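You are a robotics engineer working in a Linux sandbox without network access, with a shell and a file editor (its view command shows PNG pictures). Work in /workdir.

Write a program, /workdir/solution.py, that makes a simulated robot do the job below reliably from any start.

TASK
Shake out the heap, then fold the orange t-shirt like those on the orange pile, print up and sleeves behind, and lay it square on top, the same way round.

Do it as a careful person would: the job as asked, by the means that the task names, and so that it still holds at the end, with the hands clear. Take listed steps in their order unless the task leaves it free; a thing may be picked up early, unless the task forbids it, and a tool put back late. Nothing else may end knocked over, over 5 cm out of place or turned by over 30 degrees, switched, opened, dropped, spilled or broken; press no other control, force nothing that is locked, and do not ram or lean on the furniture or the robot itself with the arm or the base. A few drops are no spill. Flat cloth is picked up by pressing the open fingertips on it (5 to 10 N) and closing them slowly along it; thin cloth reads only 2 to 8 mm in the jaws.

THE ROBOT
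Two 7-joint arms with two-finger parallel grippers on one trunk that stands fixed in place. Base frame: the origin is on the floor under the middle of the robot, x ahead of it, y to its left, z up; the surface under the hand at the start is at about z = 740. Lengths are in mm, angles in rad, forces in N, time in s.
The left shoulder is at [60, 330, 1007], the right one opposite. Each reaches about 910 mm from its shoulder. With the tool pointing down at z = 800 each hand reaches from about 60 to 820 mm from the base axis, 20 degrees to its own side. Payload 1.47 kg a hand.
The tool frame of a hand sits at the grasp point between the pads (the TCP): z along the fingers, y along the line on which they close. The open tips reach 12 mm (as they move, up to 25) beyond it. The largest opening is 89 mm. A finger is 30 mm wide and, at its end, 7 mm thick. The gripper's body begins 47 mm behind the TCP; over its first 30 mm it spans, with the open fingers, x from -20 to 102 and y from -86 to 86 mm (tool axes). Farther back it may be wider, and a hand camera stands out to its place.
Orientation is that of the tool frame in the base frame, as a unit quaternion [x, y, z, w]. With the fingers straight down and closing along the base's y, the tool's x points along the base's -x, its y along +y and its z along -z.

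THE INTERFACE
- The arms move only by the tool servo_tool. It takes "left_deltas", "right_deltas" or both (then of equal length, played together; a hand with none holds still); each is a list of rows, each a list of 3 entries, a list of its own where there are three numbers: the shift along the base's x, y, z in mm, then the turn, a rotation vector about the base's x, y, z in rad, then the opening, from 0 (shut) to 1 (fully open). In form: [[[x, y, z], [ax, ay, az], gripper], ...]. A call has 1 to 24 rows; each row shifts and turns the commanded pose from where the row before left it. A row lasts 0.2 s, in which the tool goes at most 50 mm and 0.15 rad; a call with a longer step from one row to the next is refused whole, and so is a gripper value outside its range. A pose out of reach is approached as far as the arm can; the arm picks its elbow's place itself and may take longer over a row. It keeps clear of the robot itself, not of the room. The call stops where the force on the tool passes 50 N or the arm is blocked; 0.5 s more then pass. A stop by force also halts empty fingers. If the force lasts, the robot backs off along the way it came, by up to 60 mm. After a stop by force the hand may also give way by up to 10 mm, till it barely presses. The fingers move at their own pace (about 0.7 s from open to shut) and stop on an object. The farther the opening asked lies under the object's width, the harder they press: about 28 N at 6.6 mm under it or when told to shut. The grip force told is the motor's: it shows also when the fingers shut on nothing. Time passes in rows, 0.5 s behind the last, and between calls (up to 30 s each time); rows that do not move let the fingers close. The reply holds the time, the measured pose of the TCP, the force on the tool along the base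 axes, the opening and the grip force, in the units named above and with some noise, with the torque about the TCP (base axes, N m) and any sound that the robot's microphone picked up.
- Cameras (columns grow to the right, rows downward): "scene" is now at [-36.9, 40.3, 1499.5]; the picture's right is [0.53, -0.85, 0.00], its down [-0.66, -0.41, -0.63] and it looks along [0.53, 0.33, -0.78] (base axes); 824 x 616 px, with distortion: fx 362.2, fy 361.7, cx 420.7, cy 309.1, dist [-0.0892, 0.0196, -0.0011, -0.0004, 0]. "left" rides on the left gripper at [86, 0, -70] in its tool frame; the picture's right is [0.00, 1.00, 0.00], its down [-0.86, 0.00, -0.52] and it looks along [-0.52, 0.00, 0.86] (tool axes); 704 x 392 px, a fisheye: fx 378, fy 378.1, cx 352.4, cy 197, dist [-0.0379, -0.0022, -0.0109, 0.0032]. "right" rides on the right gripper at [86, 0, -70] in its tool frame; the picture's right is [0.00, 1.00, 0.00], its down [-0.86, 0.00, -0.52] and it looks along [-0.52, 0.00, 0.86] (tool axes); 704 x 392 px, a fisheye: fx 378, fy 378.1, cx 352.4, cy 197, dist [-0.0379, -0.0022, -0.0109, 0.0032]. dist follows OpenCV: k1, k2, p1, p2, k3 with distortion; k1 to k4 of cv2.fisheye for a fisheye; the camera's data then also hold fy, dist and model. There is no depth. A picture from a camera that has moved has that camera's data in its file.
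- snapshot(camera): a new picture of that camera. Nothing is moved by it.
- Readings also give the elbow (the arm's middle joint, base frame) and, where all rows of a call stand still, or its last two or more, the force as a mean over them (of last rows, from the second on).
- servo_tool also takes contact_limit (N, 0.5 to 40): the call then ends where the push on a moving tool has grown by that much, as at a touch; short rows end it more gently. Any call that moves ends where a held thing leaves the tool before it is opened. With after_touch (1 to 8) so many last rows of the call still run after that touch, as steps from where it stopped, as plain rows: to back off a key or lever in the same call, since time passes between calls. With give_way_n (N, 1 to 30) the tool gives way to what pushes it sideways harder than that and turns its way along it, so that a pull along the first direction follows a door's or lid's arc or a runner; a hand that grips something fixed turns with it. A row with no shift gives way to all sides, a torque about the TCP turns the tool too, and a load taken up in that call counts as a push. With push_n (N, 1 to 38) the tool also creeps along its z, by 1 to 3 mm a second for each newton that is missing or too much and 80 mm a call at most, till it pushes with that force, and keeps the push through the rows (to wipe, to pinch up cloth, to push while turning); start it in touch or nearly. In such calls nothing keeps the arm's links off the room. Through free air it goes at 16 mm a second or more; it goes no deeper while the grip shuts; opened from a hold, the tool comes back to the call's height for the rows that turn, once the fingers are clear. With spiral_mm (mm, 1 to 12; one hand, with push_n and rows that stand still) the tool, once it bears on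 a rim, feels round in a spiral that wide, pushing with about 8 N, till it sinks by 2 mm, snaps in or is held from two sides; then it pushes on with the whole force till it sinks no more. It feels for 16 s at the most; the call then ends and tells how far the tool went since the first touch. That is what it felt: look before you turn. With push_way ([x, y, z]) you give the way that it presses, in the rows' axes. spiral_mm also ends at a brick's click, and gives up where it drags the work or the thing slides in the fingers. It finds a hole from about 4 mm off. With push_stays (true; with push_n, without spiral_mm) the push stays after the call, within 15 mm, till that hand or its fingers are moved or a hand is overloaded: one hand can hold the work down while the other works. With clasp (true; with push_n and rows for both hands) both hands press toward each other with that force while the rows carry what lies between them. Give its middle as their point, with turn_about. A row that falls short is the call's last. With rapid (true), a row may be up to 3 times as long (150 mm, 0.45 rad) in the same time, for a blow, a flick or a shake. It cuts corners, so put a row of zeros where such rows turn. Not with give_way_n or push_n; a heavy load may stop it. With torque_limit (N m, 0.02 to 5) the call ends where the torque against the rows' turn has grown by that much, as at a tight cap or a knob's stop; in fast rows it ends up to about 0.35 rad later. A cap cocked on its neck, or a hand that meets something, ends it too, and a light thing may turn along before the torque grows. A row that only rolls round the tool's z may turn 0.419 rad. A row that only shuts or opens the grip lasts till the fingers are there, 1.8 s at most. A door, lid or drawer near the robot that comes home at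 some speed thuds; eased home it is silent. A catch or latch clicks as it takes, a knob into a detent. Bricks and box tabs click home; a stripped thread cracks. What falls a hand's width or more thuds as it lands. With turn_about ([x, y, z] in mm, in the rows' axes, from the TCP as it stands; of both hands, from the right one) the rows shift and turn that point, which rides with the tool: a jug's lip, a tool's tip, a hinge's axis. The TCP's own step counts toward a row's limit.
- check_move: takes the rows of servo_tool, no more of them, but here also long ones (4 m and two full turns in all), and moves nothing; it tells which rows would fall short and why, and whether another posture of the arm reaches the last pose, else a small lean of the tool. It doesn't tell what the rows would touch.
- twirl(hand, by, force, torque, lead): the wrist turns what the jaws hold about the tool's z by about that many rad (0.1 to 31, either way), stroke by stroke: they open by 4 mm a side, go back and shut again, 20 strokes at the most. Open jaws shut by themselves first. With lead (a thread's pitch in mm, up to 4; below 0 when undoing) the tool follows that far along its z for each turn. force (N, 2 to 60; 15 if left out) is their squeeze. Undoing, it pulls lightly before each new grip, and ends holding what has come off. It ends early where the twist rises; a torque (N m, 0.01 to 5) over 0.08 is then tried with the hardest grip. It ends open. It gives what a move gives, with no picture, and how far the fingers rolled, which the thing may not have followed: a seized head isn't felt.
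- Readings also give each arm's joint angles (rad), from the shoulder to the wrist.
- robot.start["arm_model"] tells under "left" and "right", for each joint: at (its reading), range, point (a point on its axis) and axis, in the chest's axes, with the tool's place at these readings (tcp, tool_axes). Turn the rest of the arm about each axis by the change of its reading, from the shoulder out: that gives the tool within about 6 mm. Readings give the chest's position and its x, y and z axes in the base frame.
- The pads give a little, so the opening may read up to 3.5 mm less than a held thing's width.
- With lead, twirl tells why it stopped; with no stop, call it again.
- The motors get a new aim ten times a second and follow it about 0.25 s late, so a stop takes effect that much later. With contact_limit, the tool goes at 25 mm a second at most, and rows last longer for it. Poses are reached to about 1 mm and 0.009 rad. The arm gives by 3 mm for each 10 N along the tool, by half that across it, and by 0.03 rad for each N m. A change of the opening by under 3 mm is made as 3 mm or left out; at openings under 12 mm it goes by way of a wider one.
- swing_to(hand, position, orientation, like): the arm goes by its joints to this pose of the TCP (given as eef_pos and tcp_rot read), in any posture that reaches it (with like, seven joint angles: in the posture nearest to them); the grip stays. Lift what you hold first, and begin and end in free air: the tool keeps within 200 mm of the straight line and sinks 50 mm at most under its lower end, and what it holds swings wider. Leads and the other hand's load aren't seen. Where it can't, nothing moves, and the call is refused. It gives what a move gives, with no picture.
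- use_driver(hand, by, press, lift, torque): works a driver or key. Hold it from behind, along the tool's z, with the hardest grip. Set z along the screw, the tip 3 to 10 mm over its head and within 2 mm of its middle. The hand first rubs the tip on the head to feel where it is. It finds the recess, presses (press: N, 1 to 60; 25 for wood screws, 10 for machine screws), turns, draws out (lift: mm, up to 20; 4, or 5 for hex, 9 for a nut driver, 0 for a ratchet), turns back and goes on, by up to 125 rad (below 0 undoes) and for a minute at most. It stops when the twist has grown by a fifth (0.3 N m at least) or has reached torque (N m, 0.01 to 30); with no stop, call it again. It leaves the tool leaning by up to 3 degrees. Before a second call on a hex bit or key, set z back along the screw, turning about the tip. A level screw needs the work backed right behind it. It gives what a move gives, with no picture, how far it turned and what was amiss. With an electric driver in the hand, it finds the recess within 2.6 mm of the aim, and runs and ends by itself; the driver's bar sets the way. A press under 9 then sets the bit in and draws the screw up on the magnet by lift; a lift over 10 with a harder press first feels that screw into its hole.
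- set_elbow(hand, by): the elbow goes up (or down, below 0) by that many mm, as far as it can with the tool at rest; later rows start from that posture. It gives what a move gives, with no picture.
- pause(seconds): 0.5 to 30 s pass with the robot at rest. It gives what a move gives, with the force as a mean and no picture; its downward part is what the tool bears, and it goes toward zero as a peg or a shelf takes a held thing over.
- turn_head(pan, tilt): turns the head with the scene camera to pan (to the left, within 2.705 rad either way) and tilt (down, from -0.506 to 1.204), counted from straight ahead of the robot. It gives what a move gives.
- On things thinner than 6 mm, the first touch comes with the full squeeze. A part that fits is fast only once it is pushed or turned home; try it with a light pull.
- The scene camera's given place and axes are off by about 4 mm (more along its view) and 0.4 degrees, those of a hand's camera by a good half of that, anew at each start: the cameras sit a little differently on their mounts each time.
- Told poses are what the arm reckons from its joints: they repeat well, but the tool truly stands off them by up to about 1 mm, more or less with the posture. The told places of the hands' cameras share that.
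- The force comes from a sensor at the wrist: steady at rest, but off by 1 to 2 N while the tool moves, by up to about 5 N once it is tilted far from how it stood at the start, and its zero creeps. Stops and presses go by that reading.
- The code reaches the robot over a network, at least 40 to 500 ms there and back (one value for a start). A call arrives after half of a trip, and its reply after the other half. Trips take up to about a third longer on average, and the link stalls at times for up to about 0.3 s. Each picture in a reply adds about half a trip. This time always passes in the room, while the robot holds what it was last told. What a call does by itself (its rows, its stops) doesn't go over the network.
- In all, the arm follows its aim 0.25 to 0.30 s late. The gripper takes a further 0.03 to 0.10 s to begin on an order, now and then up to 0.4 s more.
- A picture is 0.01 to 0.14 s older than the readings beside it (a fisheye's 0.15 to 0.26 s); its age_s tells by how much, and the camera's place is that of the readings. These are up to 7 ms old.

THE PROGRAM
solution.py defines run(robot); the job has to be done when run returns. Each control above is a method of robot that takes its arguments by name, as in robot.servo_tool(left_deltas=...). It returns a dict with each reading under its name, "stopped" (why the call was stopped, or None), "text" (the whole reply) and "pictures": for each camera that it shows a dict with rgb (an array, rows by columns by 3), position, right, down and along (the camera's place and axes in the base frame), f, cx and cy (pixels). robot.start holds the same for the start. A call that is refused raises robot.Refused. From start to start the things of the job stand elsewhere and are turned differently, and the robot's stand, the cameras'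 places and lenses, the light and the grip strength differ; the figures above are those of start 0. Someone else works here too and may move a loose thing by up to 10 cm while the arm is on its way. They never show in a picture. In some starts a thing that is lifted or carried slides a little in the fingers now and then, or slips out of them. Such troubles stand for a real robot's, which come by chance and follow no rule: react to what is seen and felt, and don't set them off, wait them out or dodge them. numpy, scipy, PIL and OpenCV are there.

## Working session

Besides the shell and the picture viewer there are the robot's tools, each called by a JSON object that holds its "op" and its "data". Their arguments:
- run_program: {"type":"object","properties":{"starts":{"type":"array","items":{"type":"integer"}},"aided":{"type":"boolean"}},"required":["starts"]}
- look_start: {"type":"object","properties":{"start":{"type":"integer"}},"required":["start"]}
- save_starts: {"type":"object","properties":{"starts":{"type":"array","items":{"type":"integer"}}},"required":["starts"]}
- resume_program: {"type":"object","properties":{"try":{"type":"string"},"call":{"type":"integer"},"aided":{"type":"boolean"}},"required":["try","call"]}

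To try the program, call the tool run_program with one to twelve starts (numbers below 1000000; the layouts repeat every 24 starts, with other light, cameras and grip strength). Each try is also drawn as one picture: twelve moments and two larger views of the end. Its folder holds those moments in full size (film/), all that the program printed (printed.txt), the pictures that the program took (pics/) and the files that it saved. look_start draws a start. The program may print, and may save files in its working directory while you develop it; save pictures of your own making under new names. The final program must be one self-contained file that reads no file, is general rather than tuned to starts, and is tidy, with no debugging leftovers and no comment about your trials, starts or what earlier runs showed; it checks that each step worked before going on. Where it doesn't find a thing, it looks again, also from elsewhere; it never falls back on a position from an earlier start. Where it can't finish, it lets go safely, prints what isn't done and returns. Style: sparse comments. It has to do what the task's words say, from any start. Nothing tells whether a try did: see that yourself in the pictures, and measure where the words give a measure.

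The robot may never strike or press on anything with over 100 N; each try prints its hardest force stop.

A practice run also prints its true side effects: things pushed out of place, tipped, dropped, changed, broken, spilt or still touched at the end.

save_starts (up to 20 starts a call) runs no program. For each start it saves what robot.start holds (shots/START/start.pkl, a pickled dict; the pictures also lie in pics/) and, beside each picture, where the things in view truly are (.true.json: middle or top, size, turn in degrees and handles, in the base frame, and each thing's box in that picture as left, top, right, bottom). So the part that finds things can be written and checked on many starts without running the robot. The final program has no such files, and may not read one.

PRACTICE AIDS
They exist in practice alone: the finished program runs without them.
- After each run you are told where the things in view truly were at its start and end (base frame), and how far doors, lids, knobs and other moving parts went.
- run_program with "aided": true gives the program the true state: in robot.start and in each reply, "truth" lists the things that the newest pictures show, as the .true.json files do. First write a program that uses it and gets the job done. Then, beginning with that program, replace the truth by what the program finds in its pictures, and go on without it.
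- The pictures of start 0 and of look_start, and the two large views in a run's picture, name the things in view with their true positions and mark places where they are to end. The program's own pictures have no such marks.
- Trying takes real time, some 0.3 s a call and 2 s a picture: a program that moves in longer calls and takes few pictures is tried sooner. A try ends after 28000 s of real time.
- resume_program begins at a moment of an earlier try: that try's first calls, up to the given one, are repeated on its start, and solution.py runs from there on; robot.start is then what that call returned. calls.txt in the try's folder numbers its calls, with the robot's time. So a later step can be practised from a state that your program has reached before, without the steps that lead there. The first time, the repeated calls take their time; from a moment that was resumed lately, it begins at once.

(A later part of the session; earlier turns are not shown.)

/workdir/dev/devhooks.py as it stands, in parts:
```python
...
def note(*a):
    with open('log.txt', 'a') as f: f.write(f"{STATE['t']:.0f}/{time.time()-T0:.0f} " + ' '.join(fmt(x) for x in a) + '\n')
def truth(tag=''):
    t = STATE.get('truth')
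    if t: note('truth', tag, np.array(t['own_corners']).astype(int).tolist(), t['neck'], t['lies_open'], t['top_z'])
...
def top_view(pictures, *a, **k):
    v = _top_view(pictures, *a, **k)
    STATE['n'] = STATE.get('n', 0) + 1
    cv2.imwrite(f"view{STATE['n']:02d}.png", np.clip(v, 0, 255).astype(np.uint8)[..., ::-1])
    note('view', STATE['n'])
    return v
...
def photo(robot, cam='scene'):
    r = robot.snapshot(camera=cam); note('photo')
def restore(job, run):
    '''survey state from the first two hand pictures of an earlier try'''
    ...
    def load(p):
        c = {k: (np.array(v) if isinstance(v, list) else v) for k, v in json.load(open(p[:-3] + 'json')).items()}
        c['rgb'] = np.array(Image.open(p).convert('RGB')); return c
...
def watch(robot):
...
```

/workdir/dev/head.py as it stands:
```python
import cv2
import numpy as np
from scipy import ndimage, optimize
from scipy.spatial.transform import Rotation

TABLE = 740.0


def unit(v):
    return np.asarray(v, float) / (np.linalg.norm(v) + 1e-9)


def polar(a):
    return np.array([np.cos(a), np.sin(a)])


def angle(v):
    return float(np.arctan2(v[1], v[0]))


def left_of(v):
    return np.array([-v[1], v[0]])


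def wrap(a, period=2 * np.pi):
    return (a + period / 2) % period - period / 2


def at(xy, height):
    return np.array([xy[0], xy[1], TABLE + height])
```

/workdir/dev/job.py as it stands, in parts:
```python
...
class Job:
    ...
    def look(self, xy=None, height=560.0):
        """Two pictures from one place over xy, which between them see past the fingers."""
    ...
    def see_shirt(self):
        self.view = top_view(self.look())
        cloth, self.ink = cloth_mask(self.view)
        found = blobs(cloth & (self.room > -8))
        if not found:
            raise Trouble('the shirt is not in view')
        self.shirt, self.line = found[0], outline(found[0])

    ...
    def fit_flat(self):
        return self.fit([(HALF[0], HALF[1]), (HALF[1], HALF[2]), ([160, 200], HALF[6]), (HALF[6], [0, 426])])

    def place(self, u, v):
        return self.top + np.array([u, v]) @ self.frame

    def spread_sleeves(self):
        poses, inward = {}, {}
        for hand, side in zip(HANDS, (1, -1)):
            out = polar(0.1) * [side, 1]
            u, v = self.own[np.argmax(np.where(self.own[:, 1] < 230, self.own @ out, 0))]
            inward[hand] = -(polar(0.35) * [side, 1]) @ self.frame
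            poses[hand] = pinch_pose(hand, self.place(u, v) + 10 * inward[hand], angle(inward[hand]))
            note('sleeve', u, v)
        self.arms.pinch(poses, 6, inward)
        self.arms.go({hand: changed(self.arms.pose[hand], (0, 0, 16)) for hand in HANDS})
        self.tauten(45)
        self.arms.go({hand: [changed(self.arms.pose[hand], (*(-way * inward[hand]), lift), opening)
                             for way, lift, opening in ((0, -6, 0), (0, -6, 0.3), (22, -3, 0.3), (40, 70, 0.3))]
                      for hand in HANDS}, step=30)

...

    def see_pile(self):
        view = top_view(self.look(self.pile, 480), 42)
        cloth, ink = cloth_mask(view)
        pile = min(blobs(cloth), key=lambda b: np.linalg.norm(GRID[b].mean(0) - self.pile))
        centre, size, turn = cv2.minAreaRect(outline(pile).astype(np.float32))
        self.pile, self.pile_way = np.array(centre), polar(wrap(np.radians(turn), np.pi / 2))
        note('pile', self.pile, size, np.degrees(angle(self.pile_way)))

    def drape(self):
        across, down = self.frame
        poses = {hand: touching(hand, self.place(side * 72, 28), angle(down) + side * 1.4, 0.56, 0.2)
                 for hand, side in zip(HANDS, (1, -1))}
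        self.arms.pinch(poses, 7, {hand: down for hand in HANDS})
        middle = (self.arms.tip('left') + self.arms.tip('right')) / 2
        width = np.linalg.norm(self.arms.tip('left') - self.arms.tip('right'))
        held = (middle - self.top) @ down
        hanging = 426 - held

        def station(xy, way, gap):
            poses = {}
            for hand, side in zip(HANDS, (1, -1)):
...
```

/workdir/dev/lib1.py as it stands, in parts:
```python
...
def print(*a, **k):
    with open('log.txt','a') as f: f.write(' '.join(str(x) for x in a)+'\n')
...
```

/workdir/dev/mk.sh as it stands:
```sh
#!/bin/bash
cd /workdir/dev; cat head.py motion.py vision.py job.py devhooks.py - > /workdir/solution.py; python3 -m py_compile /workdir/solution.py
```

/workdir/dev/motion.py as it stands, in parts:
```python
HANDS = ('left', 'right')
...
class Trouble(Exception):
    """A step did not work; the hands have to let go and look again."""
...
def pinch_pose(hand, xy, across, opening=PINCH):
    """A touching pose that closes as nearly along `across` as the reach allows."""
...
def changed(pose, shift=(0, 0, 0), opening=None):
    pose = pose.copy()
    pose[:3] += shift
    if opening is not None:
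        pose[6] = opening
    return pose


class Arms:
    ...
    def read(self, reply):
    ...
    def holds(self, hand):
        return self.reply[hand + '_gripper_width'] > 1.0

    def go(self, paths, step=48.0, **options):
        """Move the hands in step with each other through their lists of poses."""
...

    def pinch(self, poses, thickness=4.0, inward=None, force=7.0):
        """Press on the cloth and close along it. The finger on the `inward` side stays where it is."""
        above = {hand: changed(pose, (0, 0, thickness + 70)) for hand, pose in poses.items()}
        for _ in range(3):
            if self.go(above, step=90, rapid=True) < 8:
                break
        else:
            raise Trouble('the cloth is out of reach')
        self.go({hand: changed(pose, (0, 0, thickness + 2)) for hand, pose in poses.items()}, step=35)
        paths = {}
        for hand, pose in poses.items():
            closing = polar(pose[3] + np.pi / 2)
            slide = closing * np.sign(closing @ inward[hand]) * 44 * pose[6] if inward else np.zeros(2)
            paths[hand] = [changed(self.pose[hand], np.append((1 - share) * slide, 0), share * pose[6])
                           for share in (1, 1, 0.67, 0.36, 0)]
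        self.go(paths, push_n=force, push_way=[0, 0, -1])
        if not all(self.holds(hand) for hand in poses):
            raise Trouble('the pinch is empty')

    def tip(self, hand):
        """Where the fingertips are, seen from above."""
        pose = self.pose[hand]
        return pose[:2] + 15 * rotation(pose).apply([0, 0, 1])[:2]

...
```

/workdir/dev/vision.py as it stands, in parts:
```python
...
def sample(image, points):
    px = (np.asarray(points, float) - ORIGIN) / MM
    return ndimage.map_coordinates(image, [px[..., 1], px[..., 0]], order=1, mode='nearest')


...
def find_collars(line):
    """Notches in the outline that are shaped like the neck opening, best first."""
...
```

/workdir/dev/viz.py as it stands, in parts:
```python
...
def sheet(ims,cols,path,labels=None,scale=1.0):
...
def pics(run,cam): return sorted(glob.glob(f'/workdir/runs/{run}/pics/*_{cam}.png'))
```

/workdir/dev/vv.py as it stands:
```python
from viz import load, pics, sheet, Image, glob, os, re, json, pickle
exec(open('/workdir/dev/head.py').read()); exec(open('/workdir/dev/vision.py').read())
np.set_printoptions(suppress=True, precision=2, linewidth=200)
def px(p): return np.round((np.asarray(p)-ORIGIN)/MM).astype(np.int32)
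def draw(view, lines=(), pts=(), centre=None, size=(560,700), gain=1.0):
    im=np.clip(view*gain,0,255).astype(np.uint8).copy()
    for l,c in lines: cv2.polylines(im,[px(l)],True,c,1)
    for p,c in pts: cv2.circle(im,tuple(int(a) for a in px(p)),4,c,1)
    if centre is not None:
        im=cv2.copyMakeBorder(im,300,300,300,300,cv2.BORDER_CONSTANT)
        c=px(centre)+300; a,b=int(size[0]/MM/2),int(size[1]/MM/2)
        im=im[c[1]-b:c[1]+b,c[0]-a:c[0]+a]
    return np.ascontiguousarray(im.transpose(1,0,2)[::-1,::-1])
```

```bash
cd /workdir/dev; python3 - <<'E'
s=open('motion.py').read()
old=s[s.index("    def pinch("):s.index("    def tip(")]
new='''    def pinch(self, poses, thickness=4.0, slides=None, force=7.0):
        """Press on the cloth and close along it, while each hand slides a little."""
        above = {hand: changed(pose, (0, 0, thickness + 70)) for hand, pose in poses.items()}
        for _ in range(3):
            if self.go(above, step=90, rapid=True) < 8:
                break
        else:
            raise Trouble('the cloth is out of reach')
        self.go({hand: changed(pose, (0, 0, thickness + 1)) for hand, pose in poses.items()}, step=35)
        self.go({hand: [changed(self.pose[hand], np.append((1 - share) * slides[hand], 0), share * pose[6])
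                        for share in (1, 1, 0.8, 0.6, 0.36, 0, 0)] for hand, pose in poses.items()},
                push_n=force, push_way=[0, 0, -1])
        note('pinch', [(self.reply[h + '_gripper_width'], self.reply[h + '_gripper_force']) for h in poses])
        if not all(self.holds(hand) for hand in poses):
            raise Trouble('the pinch is empty')

'''
s=s.replace(old,new)
open('motion.py','w').write(s)
s=open('job.py').read()
old=s[s.index("    def spread_sleeves("):s.index("    def see_pile(")]
new='''    def spread_sleeve(self, side):
        u, v = self.own[np.argmax(np.where(self.own[:, 1] < 230, self.own @ (polar(0.1) * [side, 1]), 0))]
        note('sleeve', u, v)
        inward = -(polar(0.35) * [side, 1]) @ self.frame
        self.arms.pinch({'left': pinch_pose('left', self.place(u, v) + 13 * inward, angle(inward))}, 6, {'left': 8 * inward})
        shift = self.place(side * 215, 108) - self.arms.tip('left')
        start = self.arms.pose['left'].copy()
        self.arms.go({'left': [changed(start, (*(share * shift - back * inward), up), opening) for share, back, up, opening in (
            (0.4, 0, 14, 0), (1, 0, 10, 0), (1, 6, 8, 0.25), (1, 18, 14, 0.25), (1, 18, 80, 0.25))]}, step=30)

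    def edge_at(self, side, v):
        band = self.own[np.abs(self.own[:, 1] - v) < 8]
        return (side * band[:, 0]).max()

    def fold_over(self, side, u, v, crease, slant=0.0, inset=14, slide=8):
        """Turn the edge at (u, v) over the crease toward the shirt's middle."""
        inward = -(polar(slant) * [side, 1]) @ self.frame
        self.arms.pinch({'left': pinch_pose('left', self.place(side * u, v) + inset * inward, angle(inward))}, 4, {'left': slide * inward})
        photo(self.robot, 'left')
        start = self.arms.pose['left'].copy()
        way = -side * self.frame[0]
        reach = side * (self.arms.tip('left') - self.top) @ self.frame[0] - crease
        note('fold', side, u, v, reach)
        path = [changed(start, (*(along * reach * way), up)) for along, up in (
            (0.25, 0.45 * reach), (0.9, 0.95 * reach), (1.5, 0.65 * reach + 5), (2, 12))]
        end = path[-1]
        self.arms.go({'left': path}, step=25)
        photo(self.robot, 'left')
        self.arms.go({'left': [changed(end, (*(along * way), up), 0.25) for along, up in ((8, 0), (25, 6), (45, 70))]}, step=30)

    def fold_sleeve(self, side):
        k = np.argmin(np.linalg.norm(self.own - [side * 220, 148], axis=1))
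        self.fold_over(side, abs(self.own[k, 0]), self.own[k, 1], 95, 0.45)

    def fold_hem(self, side):
        self.fold_over(side, self.edge_at(side, 385), 385, 86)

'''
s=s.replace(old,new)
s=s.replace("self.arms.pinch(poses, 7, {hand: down for hand in HANDS})","self.arms.pinch(poses, 7, {hand: 12 * down for hand in HANDS})")
open('job.py','w').write(s)
E
./mk.sh <<'E'
def run(robot):
    watch(robot)
    job=Job(robot)
    restore(job,'008')
    robot.turn_head(pan=0.3,tilt=1.05)
    job.see_shirt()
    c=find_collars(job.line)[0]; job.top=c['middle']; job.frame=np.array([left_of(c['frame'][1]),c['frame'][1]])
    job.fit_flat()
    def up():
        job.arms.go({h:changed(job.arms.pose[h],(0,0,80),0.4) for h in HANDS})
    def again():
        job.see_shirt(); job.own=(job.line-job.top)@job.frame.T
    for step in (lambda:job.spread_sleeve(1), lambda:job.spread_sleeve(-1), again, lambda:job.fold_hem(1), again, lambda:job.fold_sleeve(1), again,
                 lambda:job.fold_sleeve(-1), again, lambda:job.fold_hem(-1), again, job.see_pile, job.drape):
        try: step()
        except Trouble as e:
            note('TROUBLE',e); up()
    top_view(job.look(job.pile,480),55); truth()
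E
cat > vr.py <<'E'
import sys
from vv import *
r=sys.argv[1]; c=eval(sys.argv[2]); first=int(sys.argv[3]) if len(sys.argv)>3 else 1
ims=[];lab=[]
for f in sorted(glob.glob(f'/workdir/runs/{r}/view*.png'))[first:]:
    ims.append(draw(np.array(Image.open(f)).astype(np.float32),centre=c,size=(540,800),gain=1.15)); lab.append(f[-6:-4])
sheet(ims,int(sys.argv[4]) if len(sys.argv)>4 else 4,'/tmp/v.png',lab,0.75)
E
```

```text
(no output)
```

{"op": "resume_program", "data": {"try": "008_start3", "call": 46, "aided": true}}

```text
start 3: the program ran to its end; ended at 226 s after 81 calls; force stops 0; side effects: none; picture: runs/011_start3/film.png
truly, at the start (base frame, mm): orange t-shirt middle [569.0, 334.0, 772.0], its own corners (two of the hem, then the upper outer ends) [[572.0, 272.0, 742.0], [571.0, 321.0, 741.0], [665.0, 366.0, 741.0], [498.0, 287.0, 741.0]], the middle of its top edge [590.0, 423.0, 744.0], 20% lying open; folded orange t-shirt middle [512.0, -80.0, 771.0], turned -88.0 degrees; folded orange t-shirt middle [522.0, -76.0, 750.0], turned -91.0 degrees
truly, at the end (base frame, mm): orange t-shirt middle [524.0, -85.0, 800.0], its own corners (two of the hem, then the upper outer ends) [[650.0, -47.0, 773.0], [636.0, -138.0, 763.0], [516.0, -129.0, 797.0], [480.0, -85.0, 802.0]], the middle of its top edge [603.0, -111.0, 810.0], 23% lying open; folded orange t-shirt middle [512.0, -80.0, 771.0], turned -88.0 degrees; folded orange t-shirt middle [522.0, -76.0, 750.0], turned -91.0 degrees; harmonica middle [415.0, -425.0, 749.0], turned -87.0 degrees; earplug case middle [530.0, -345.0, 749.0], turned -2.0 degrees; valve carton middle [490.0, -435.0, 752.0], turned -94.0 degrees
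truly, parts that move: blue box inner wall turns from 90 (shut) to 0 (open) degrees: -0 at the start, -0 to -0 on the way, -0 at the end; blue box wall top turns from 90 (shut) to 0 (open) degrees: -0 at the start, -0 to -0 on the way, -0 at the end
```

```bash
cd /workdir/runs; cut -c1-200 011_start3/log.txt | grep -v "view\|photo"; cd ../dev; python3 vr.py 011_start3 '(560,200)' 2
```

```text
103/2 survey 345 802 30 740
108/13 fit [359.02 270.07] -0.0121 [ 2.72  4.5   6.59 17.13]
108/13 sleeve 222 123
113/44 pinch [[2.4 27.8]]
116/58 sleeve -216 112
120/80 pinch [[5.4 4.4]]
133/124 pinch [[5.1 3]]
133/127 fold 1 152 385 45.2
149/190 pinch [[3.1 28.3]]
149/195 fold 1 220 148 106
166/277 pinch [[4.1 28.2]]
166/281 fold -1 213 147 99.8
182/389 pinch [[2.7 27.9]]
182/392 fold -1 142 385 34.9
195/446 pile [512.19 -76.61] [214 177] 0.128
202/480 pinch [[4.1 10.8] [4.4 6.9]]
225/677 truth  [[650 -47 773] [636 -138 763] [516 -129 797] [480 -85 802]] [603 -111 810] 0.23 838
```

View /tmp/v.png

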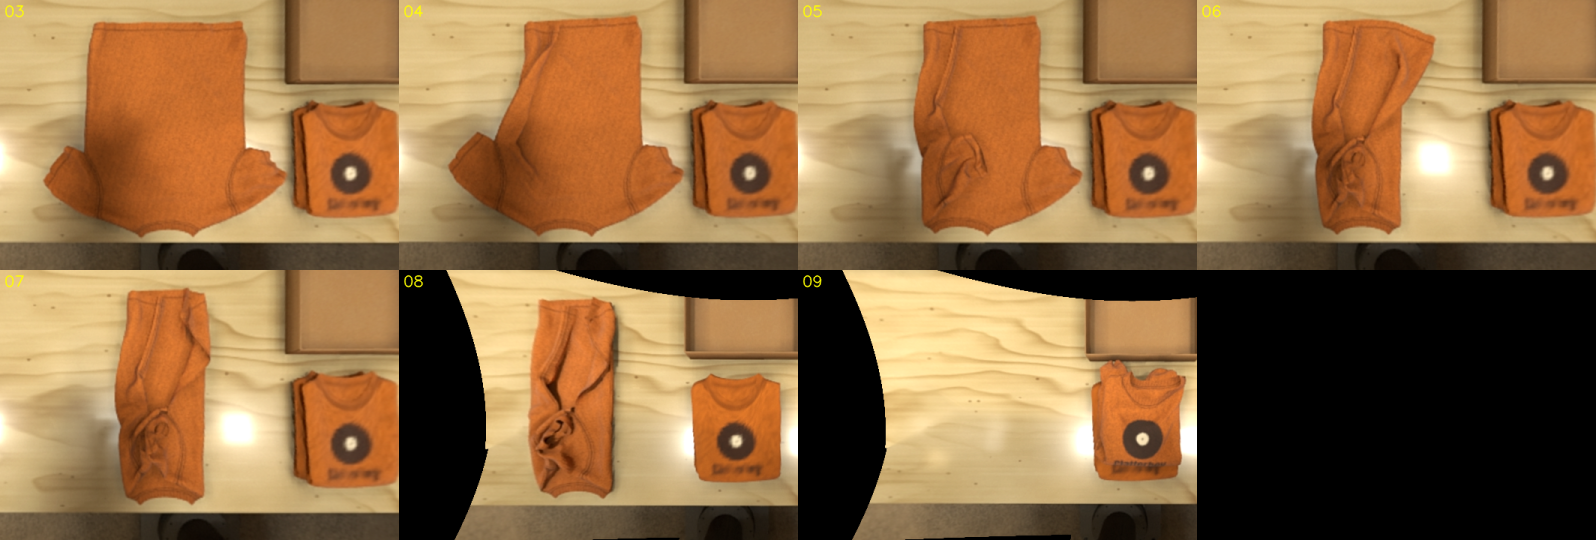

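```bash
cd /workdir/dev; python3 - <<'E'
from vv import *
ps=pics('011_start3','scene'); print(ps)
ims=[np.array(Image.open(p).convert('RGB'))[60:500,180:700] for p in ps[-4:]]
v=np.array(Image.open('/workdir/runs/011_start3/view09.png')).astype(np.float32)
ims.append(cv2.resize(draw(v,centre=(520,-80),size=(300,350),gain=1.1),None,fx=2.2,fy=2.2,interpolation=cv2.INTER_CUBIC))
v=np.array(Image.open('/workdir/runs/011_start3/view07.png')).astype(np.float32)
ims.append(cv2.resize(draw(v,centre=(570,270),size=(470,400),gain=1.1),None,fx=1.4,fy=1.4,interpolation=cv2.INTER_CUBIC))
sheet(ims,3,'/tmp/v.png')
E
```

```text
['/workdir/runs/011_start3/pics/145_scene.png', '/workdir/runs/011_start3/pics/147_scene.png', '/workdir/runs/011_start3/pics/149_scene.png', '/workdir/runs/011_start3/pics/151_scene.png']
```

View /tmp/v.png

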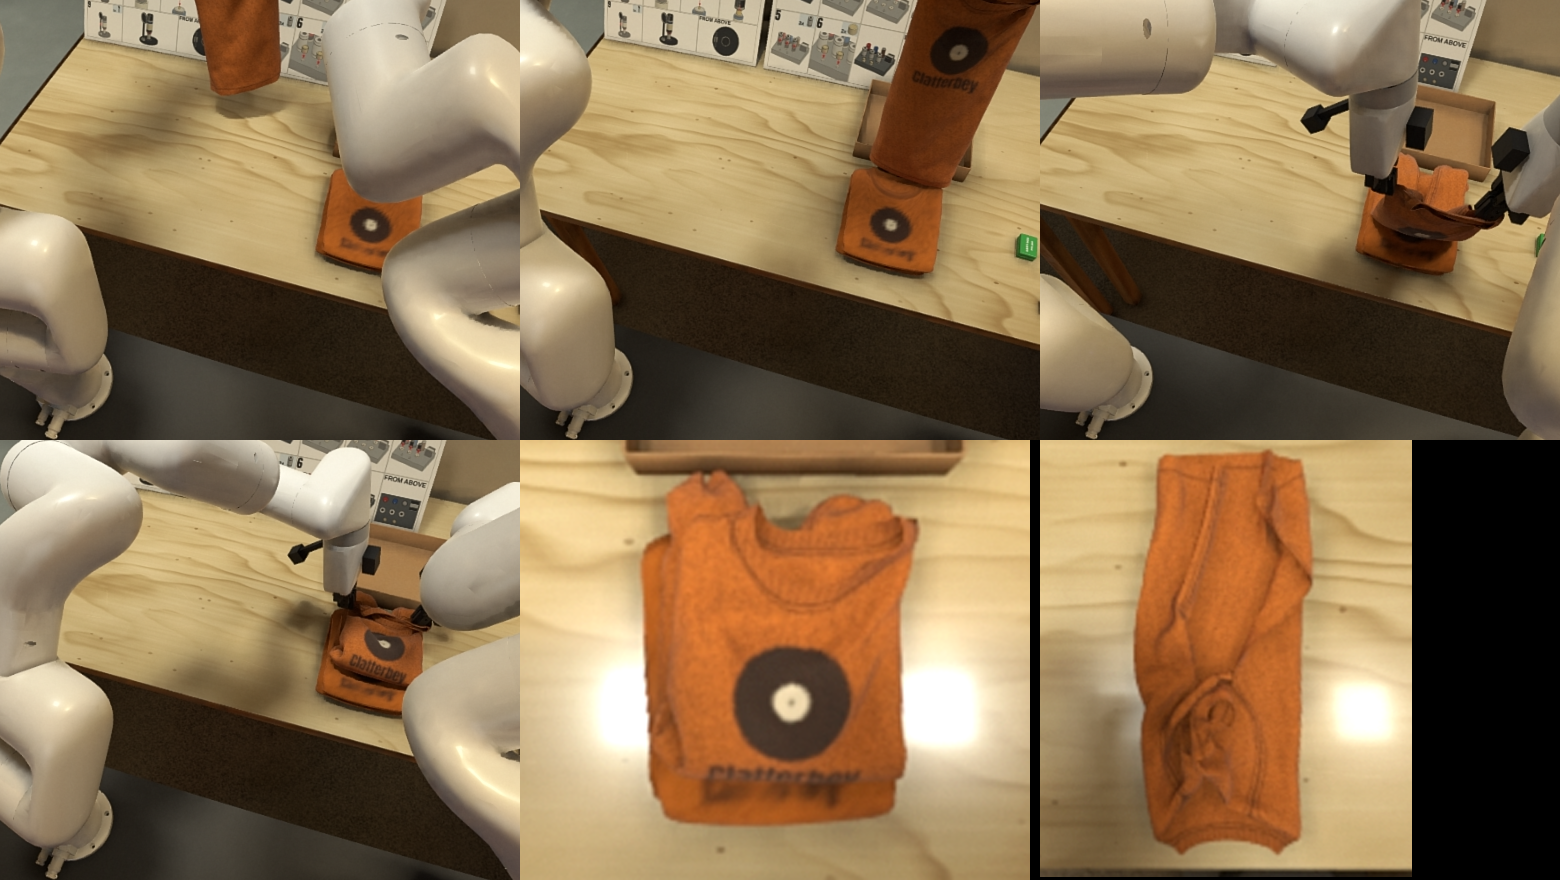

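```bash
cd /workdir/dev; python3 - <<'E'
from vv import *
ps=[p for p in pics('011_start3','left') if load(p)['position'][2]<900]; print(ps)
ims=[np.clip(np.array(Image.open(p).convert('RGB'))[:,130:580]*1.2,0,255).astype(np.uint8) for p in ps]
sheet(ims,4,'/tmp/v.png',scale=0.85)
E
```

```text
['/workdir/runs/011_start3/pics/088_left.png', '/workdir/runs/011_start3/pics/090_left.png', '/workdir/runs/011_start3/pics/101_left.png', '/workdir/runs/011_start3/pics/103_left.png', '/workdir/runs/011_start3/pics/114_left.png', '/workdir/runs/011_start3/pics/116_left.png', '/workdir/runs/011_start3/pics/126_left.png', '/workdir/runs/011_start3/pics/129_left.png']
```

View /tmp/v.png

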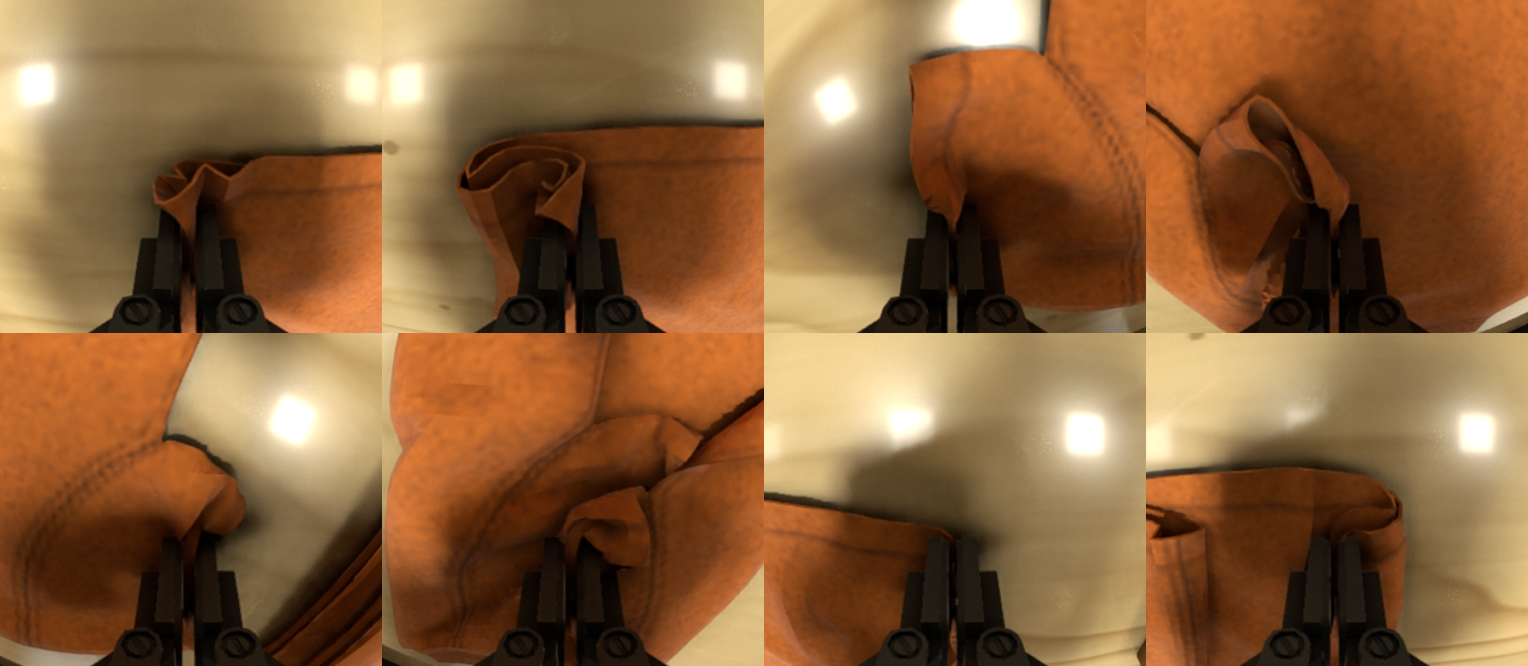

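```bash
cd /workdir/dev; cat >> vv.py <<'E'
def own(v, top, a, U=(-270,270), V=(-30,450), s=1.2, gain=1.15, marks=(-95,0,95)):
    if isinstance(v,str): v=np.array(Image.open(v)).astype(np.float32)
    UU,VV=np.meshgrid(np.arange(U[1],U[0],-s),np.arange(V[1],V[0],-s))
    P=np.array(top)+np.stack([UU,VV],-1)@np.array([left_of(polar(a)),polar(a)])
    im=np.clip(np.stack([sample(v[...,k],P) for k in range(3)],-1)*gain,0,255).astype(np.uint8)
    for g in marks: im[::4,int((U[1]-g)/s)]=(0,255,255)
    for g in range(0,V[1],100): im[int((V[1]-g)/s),::4]=(0,255,255)
    return im
E
python3 - <<'E'
from vv import *
sheet([own(f'/workdir/runs/011_start3/view0{k}.png',(359,270),-0.012,s=1.35) for k in (3,5,6,7)],4,'/tmp/v.png')
E
```

```text
(no output)
```

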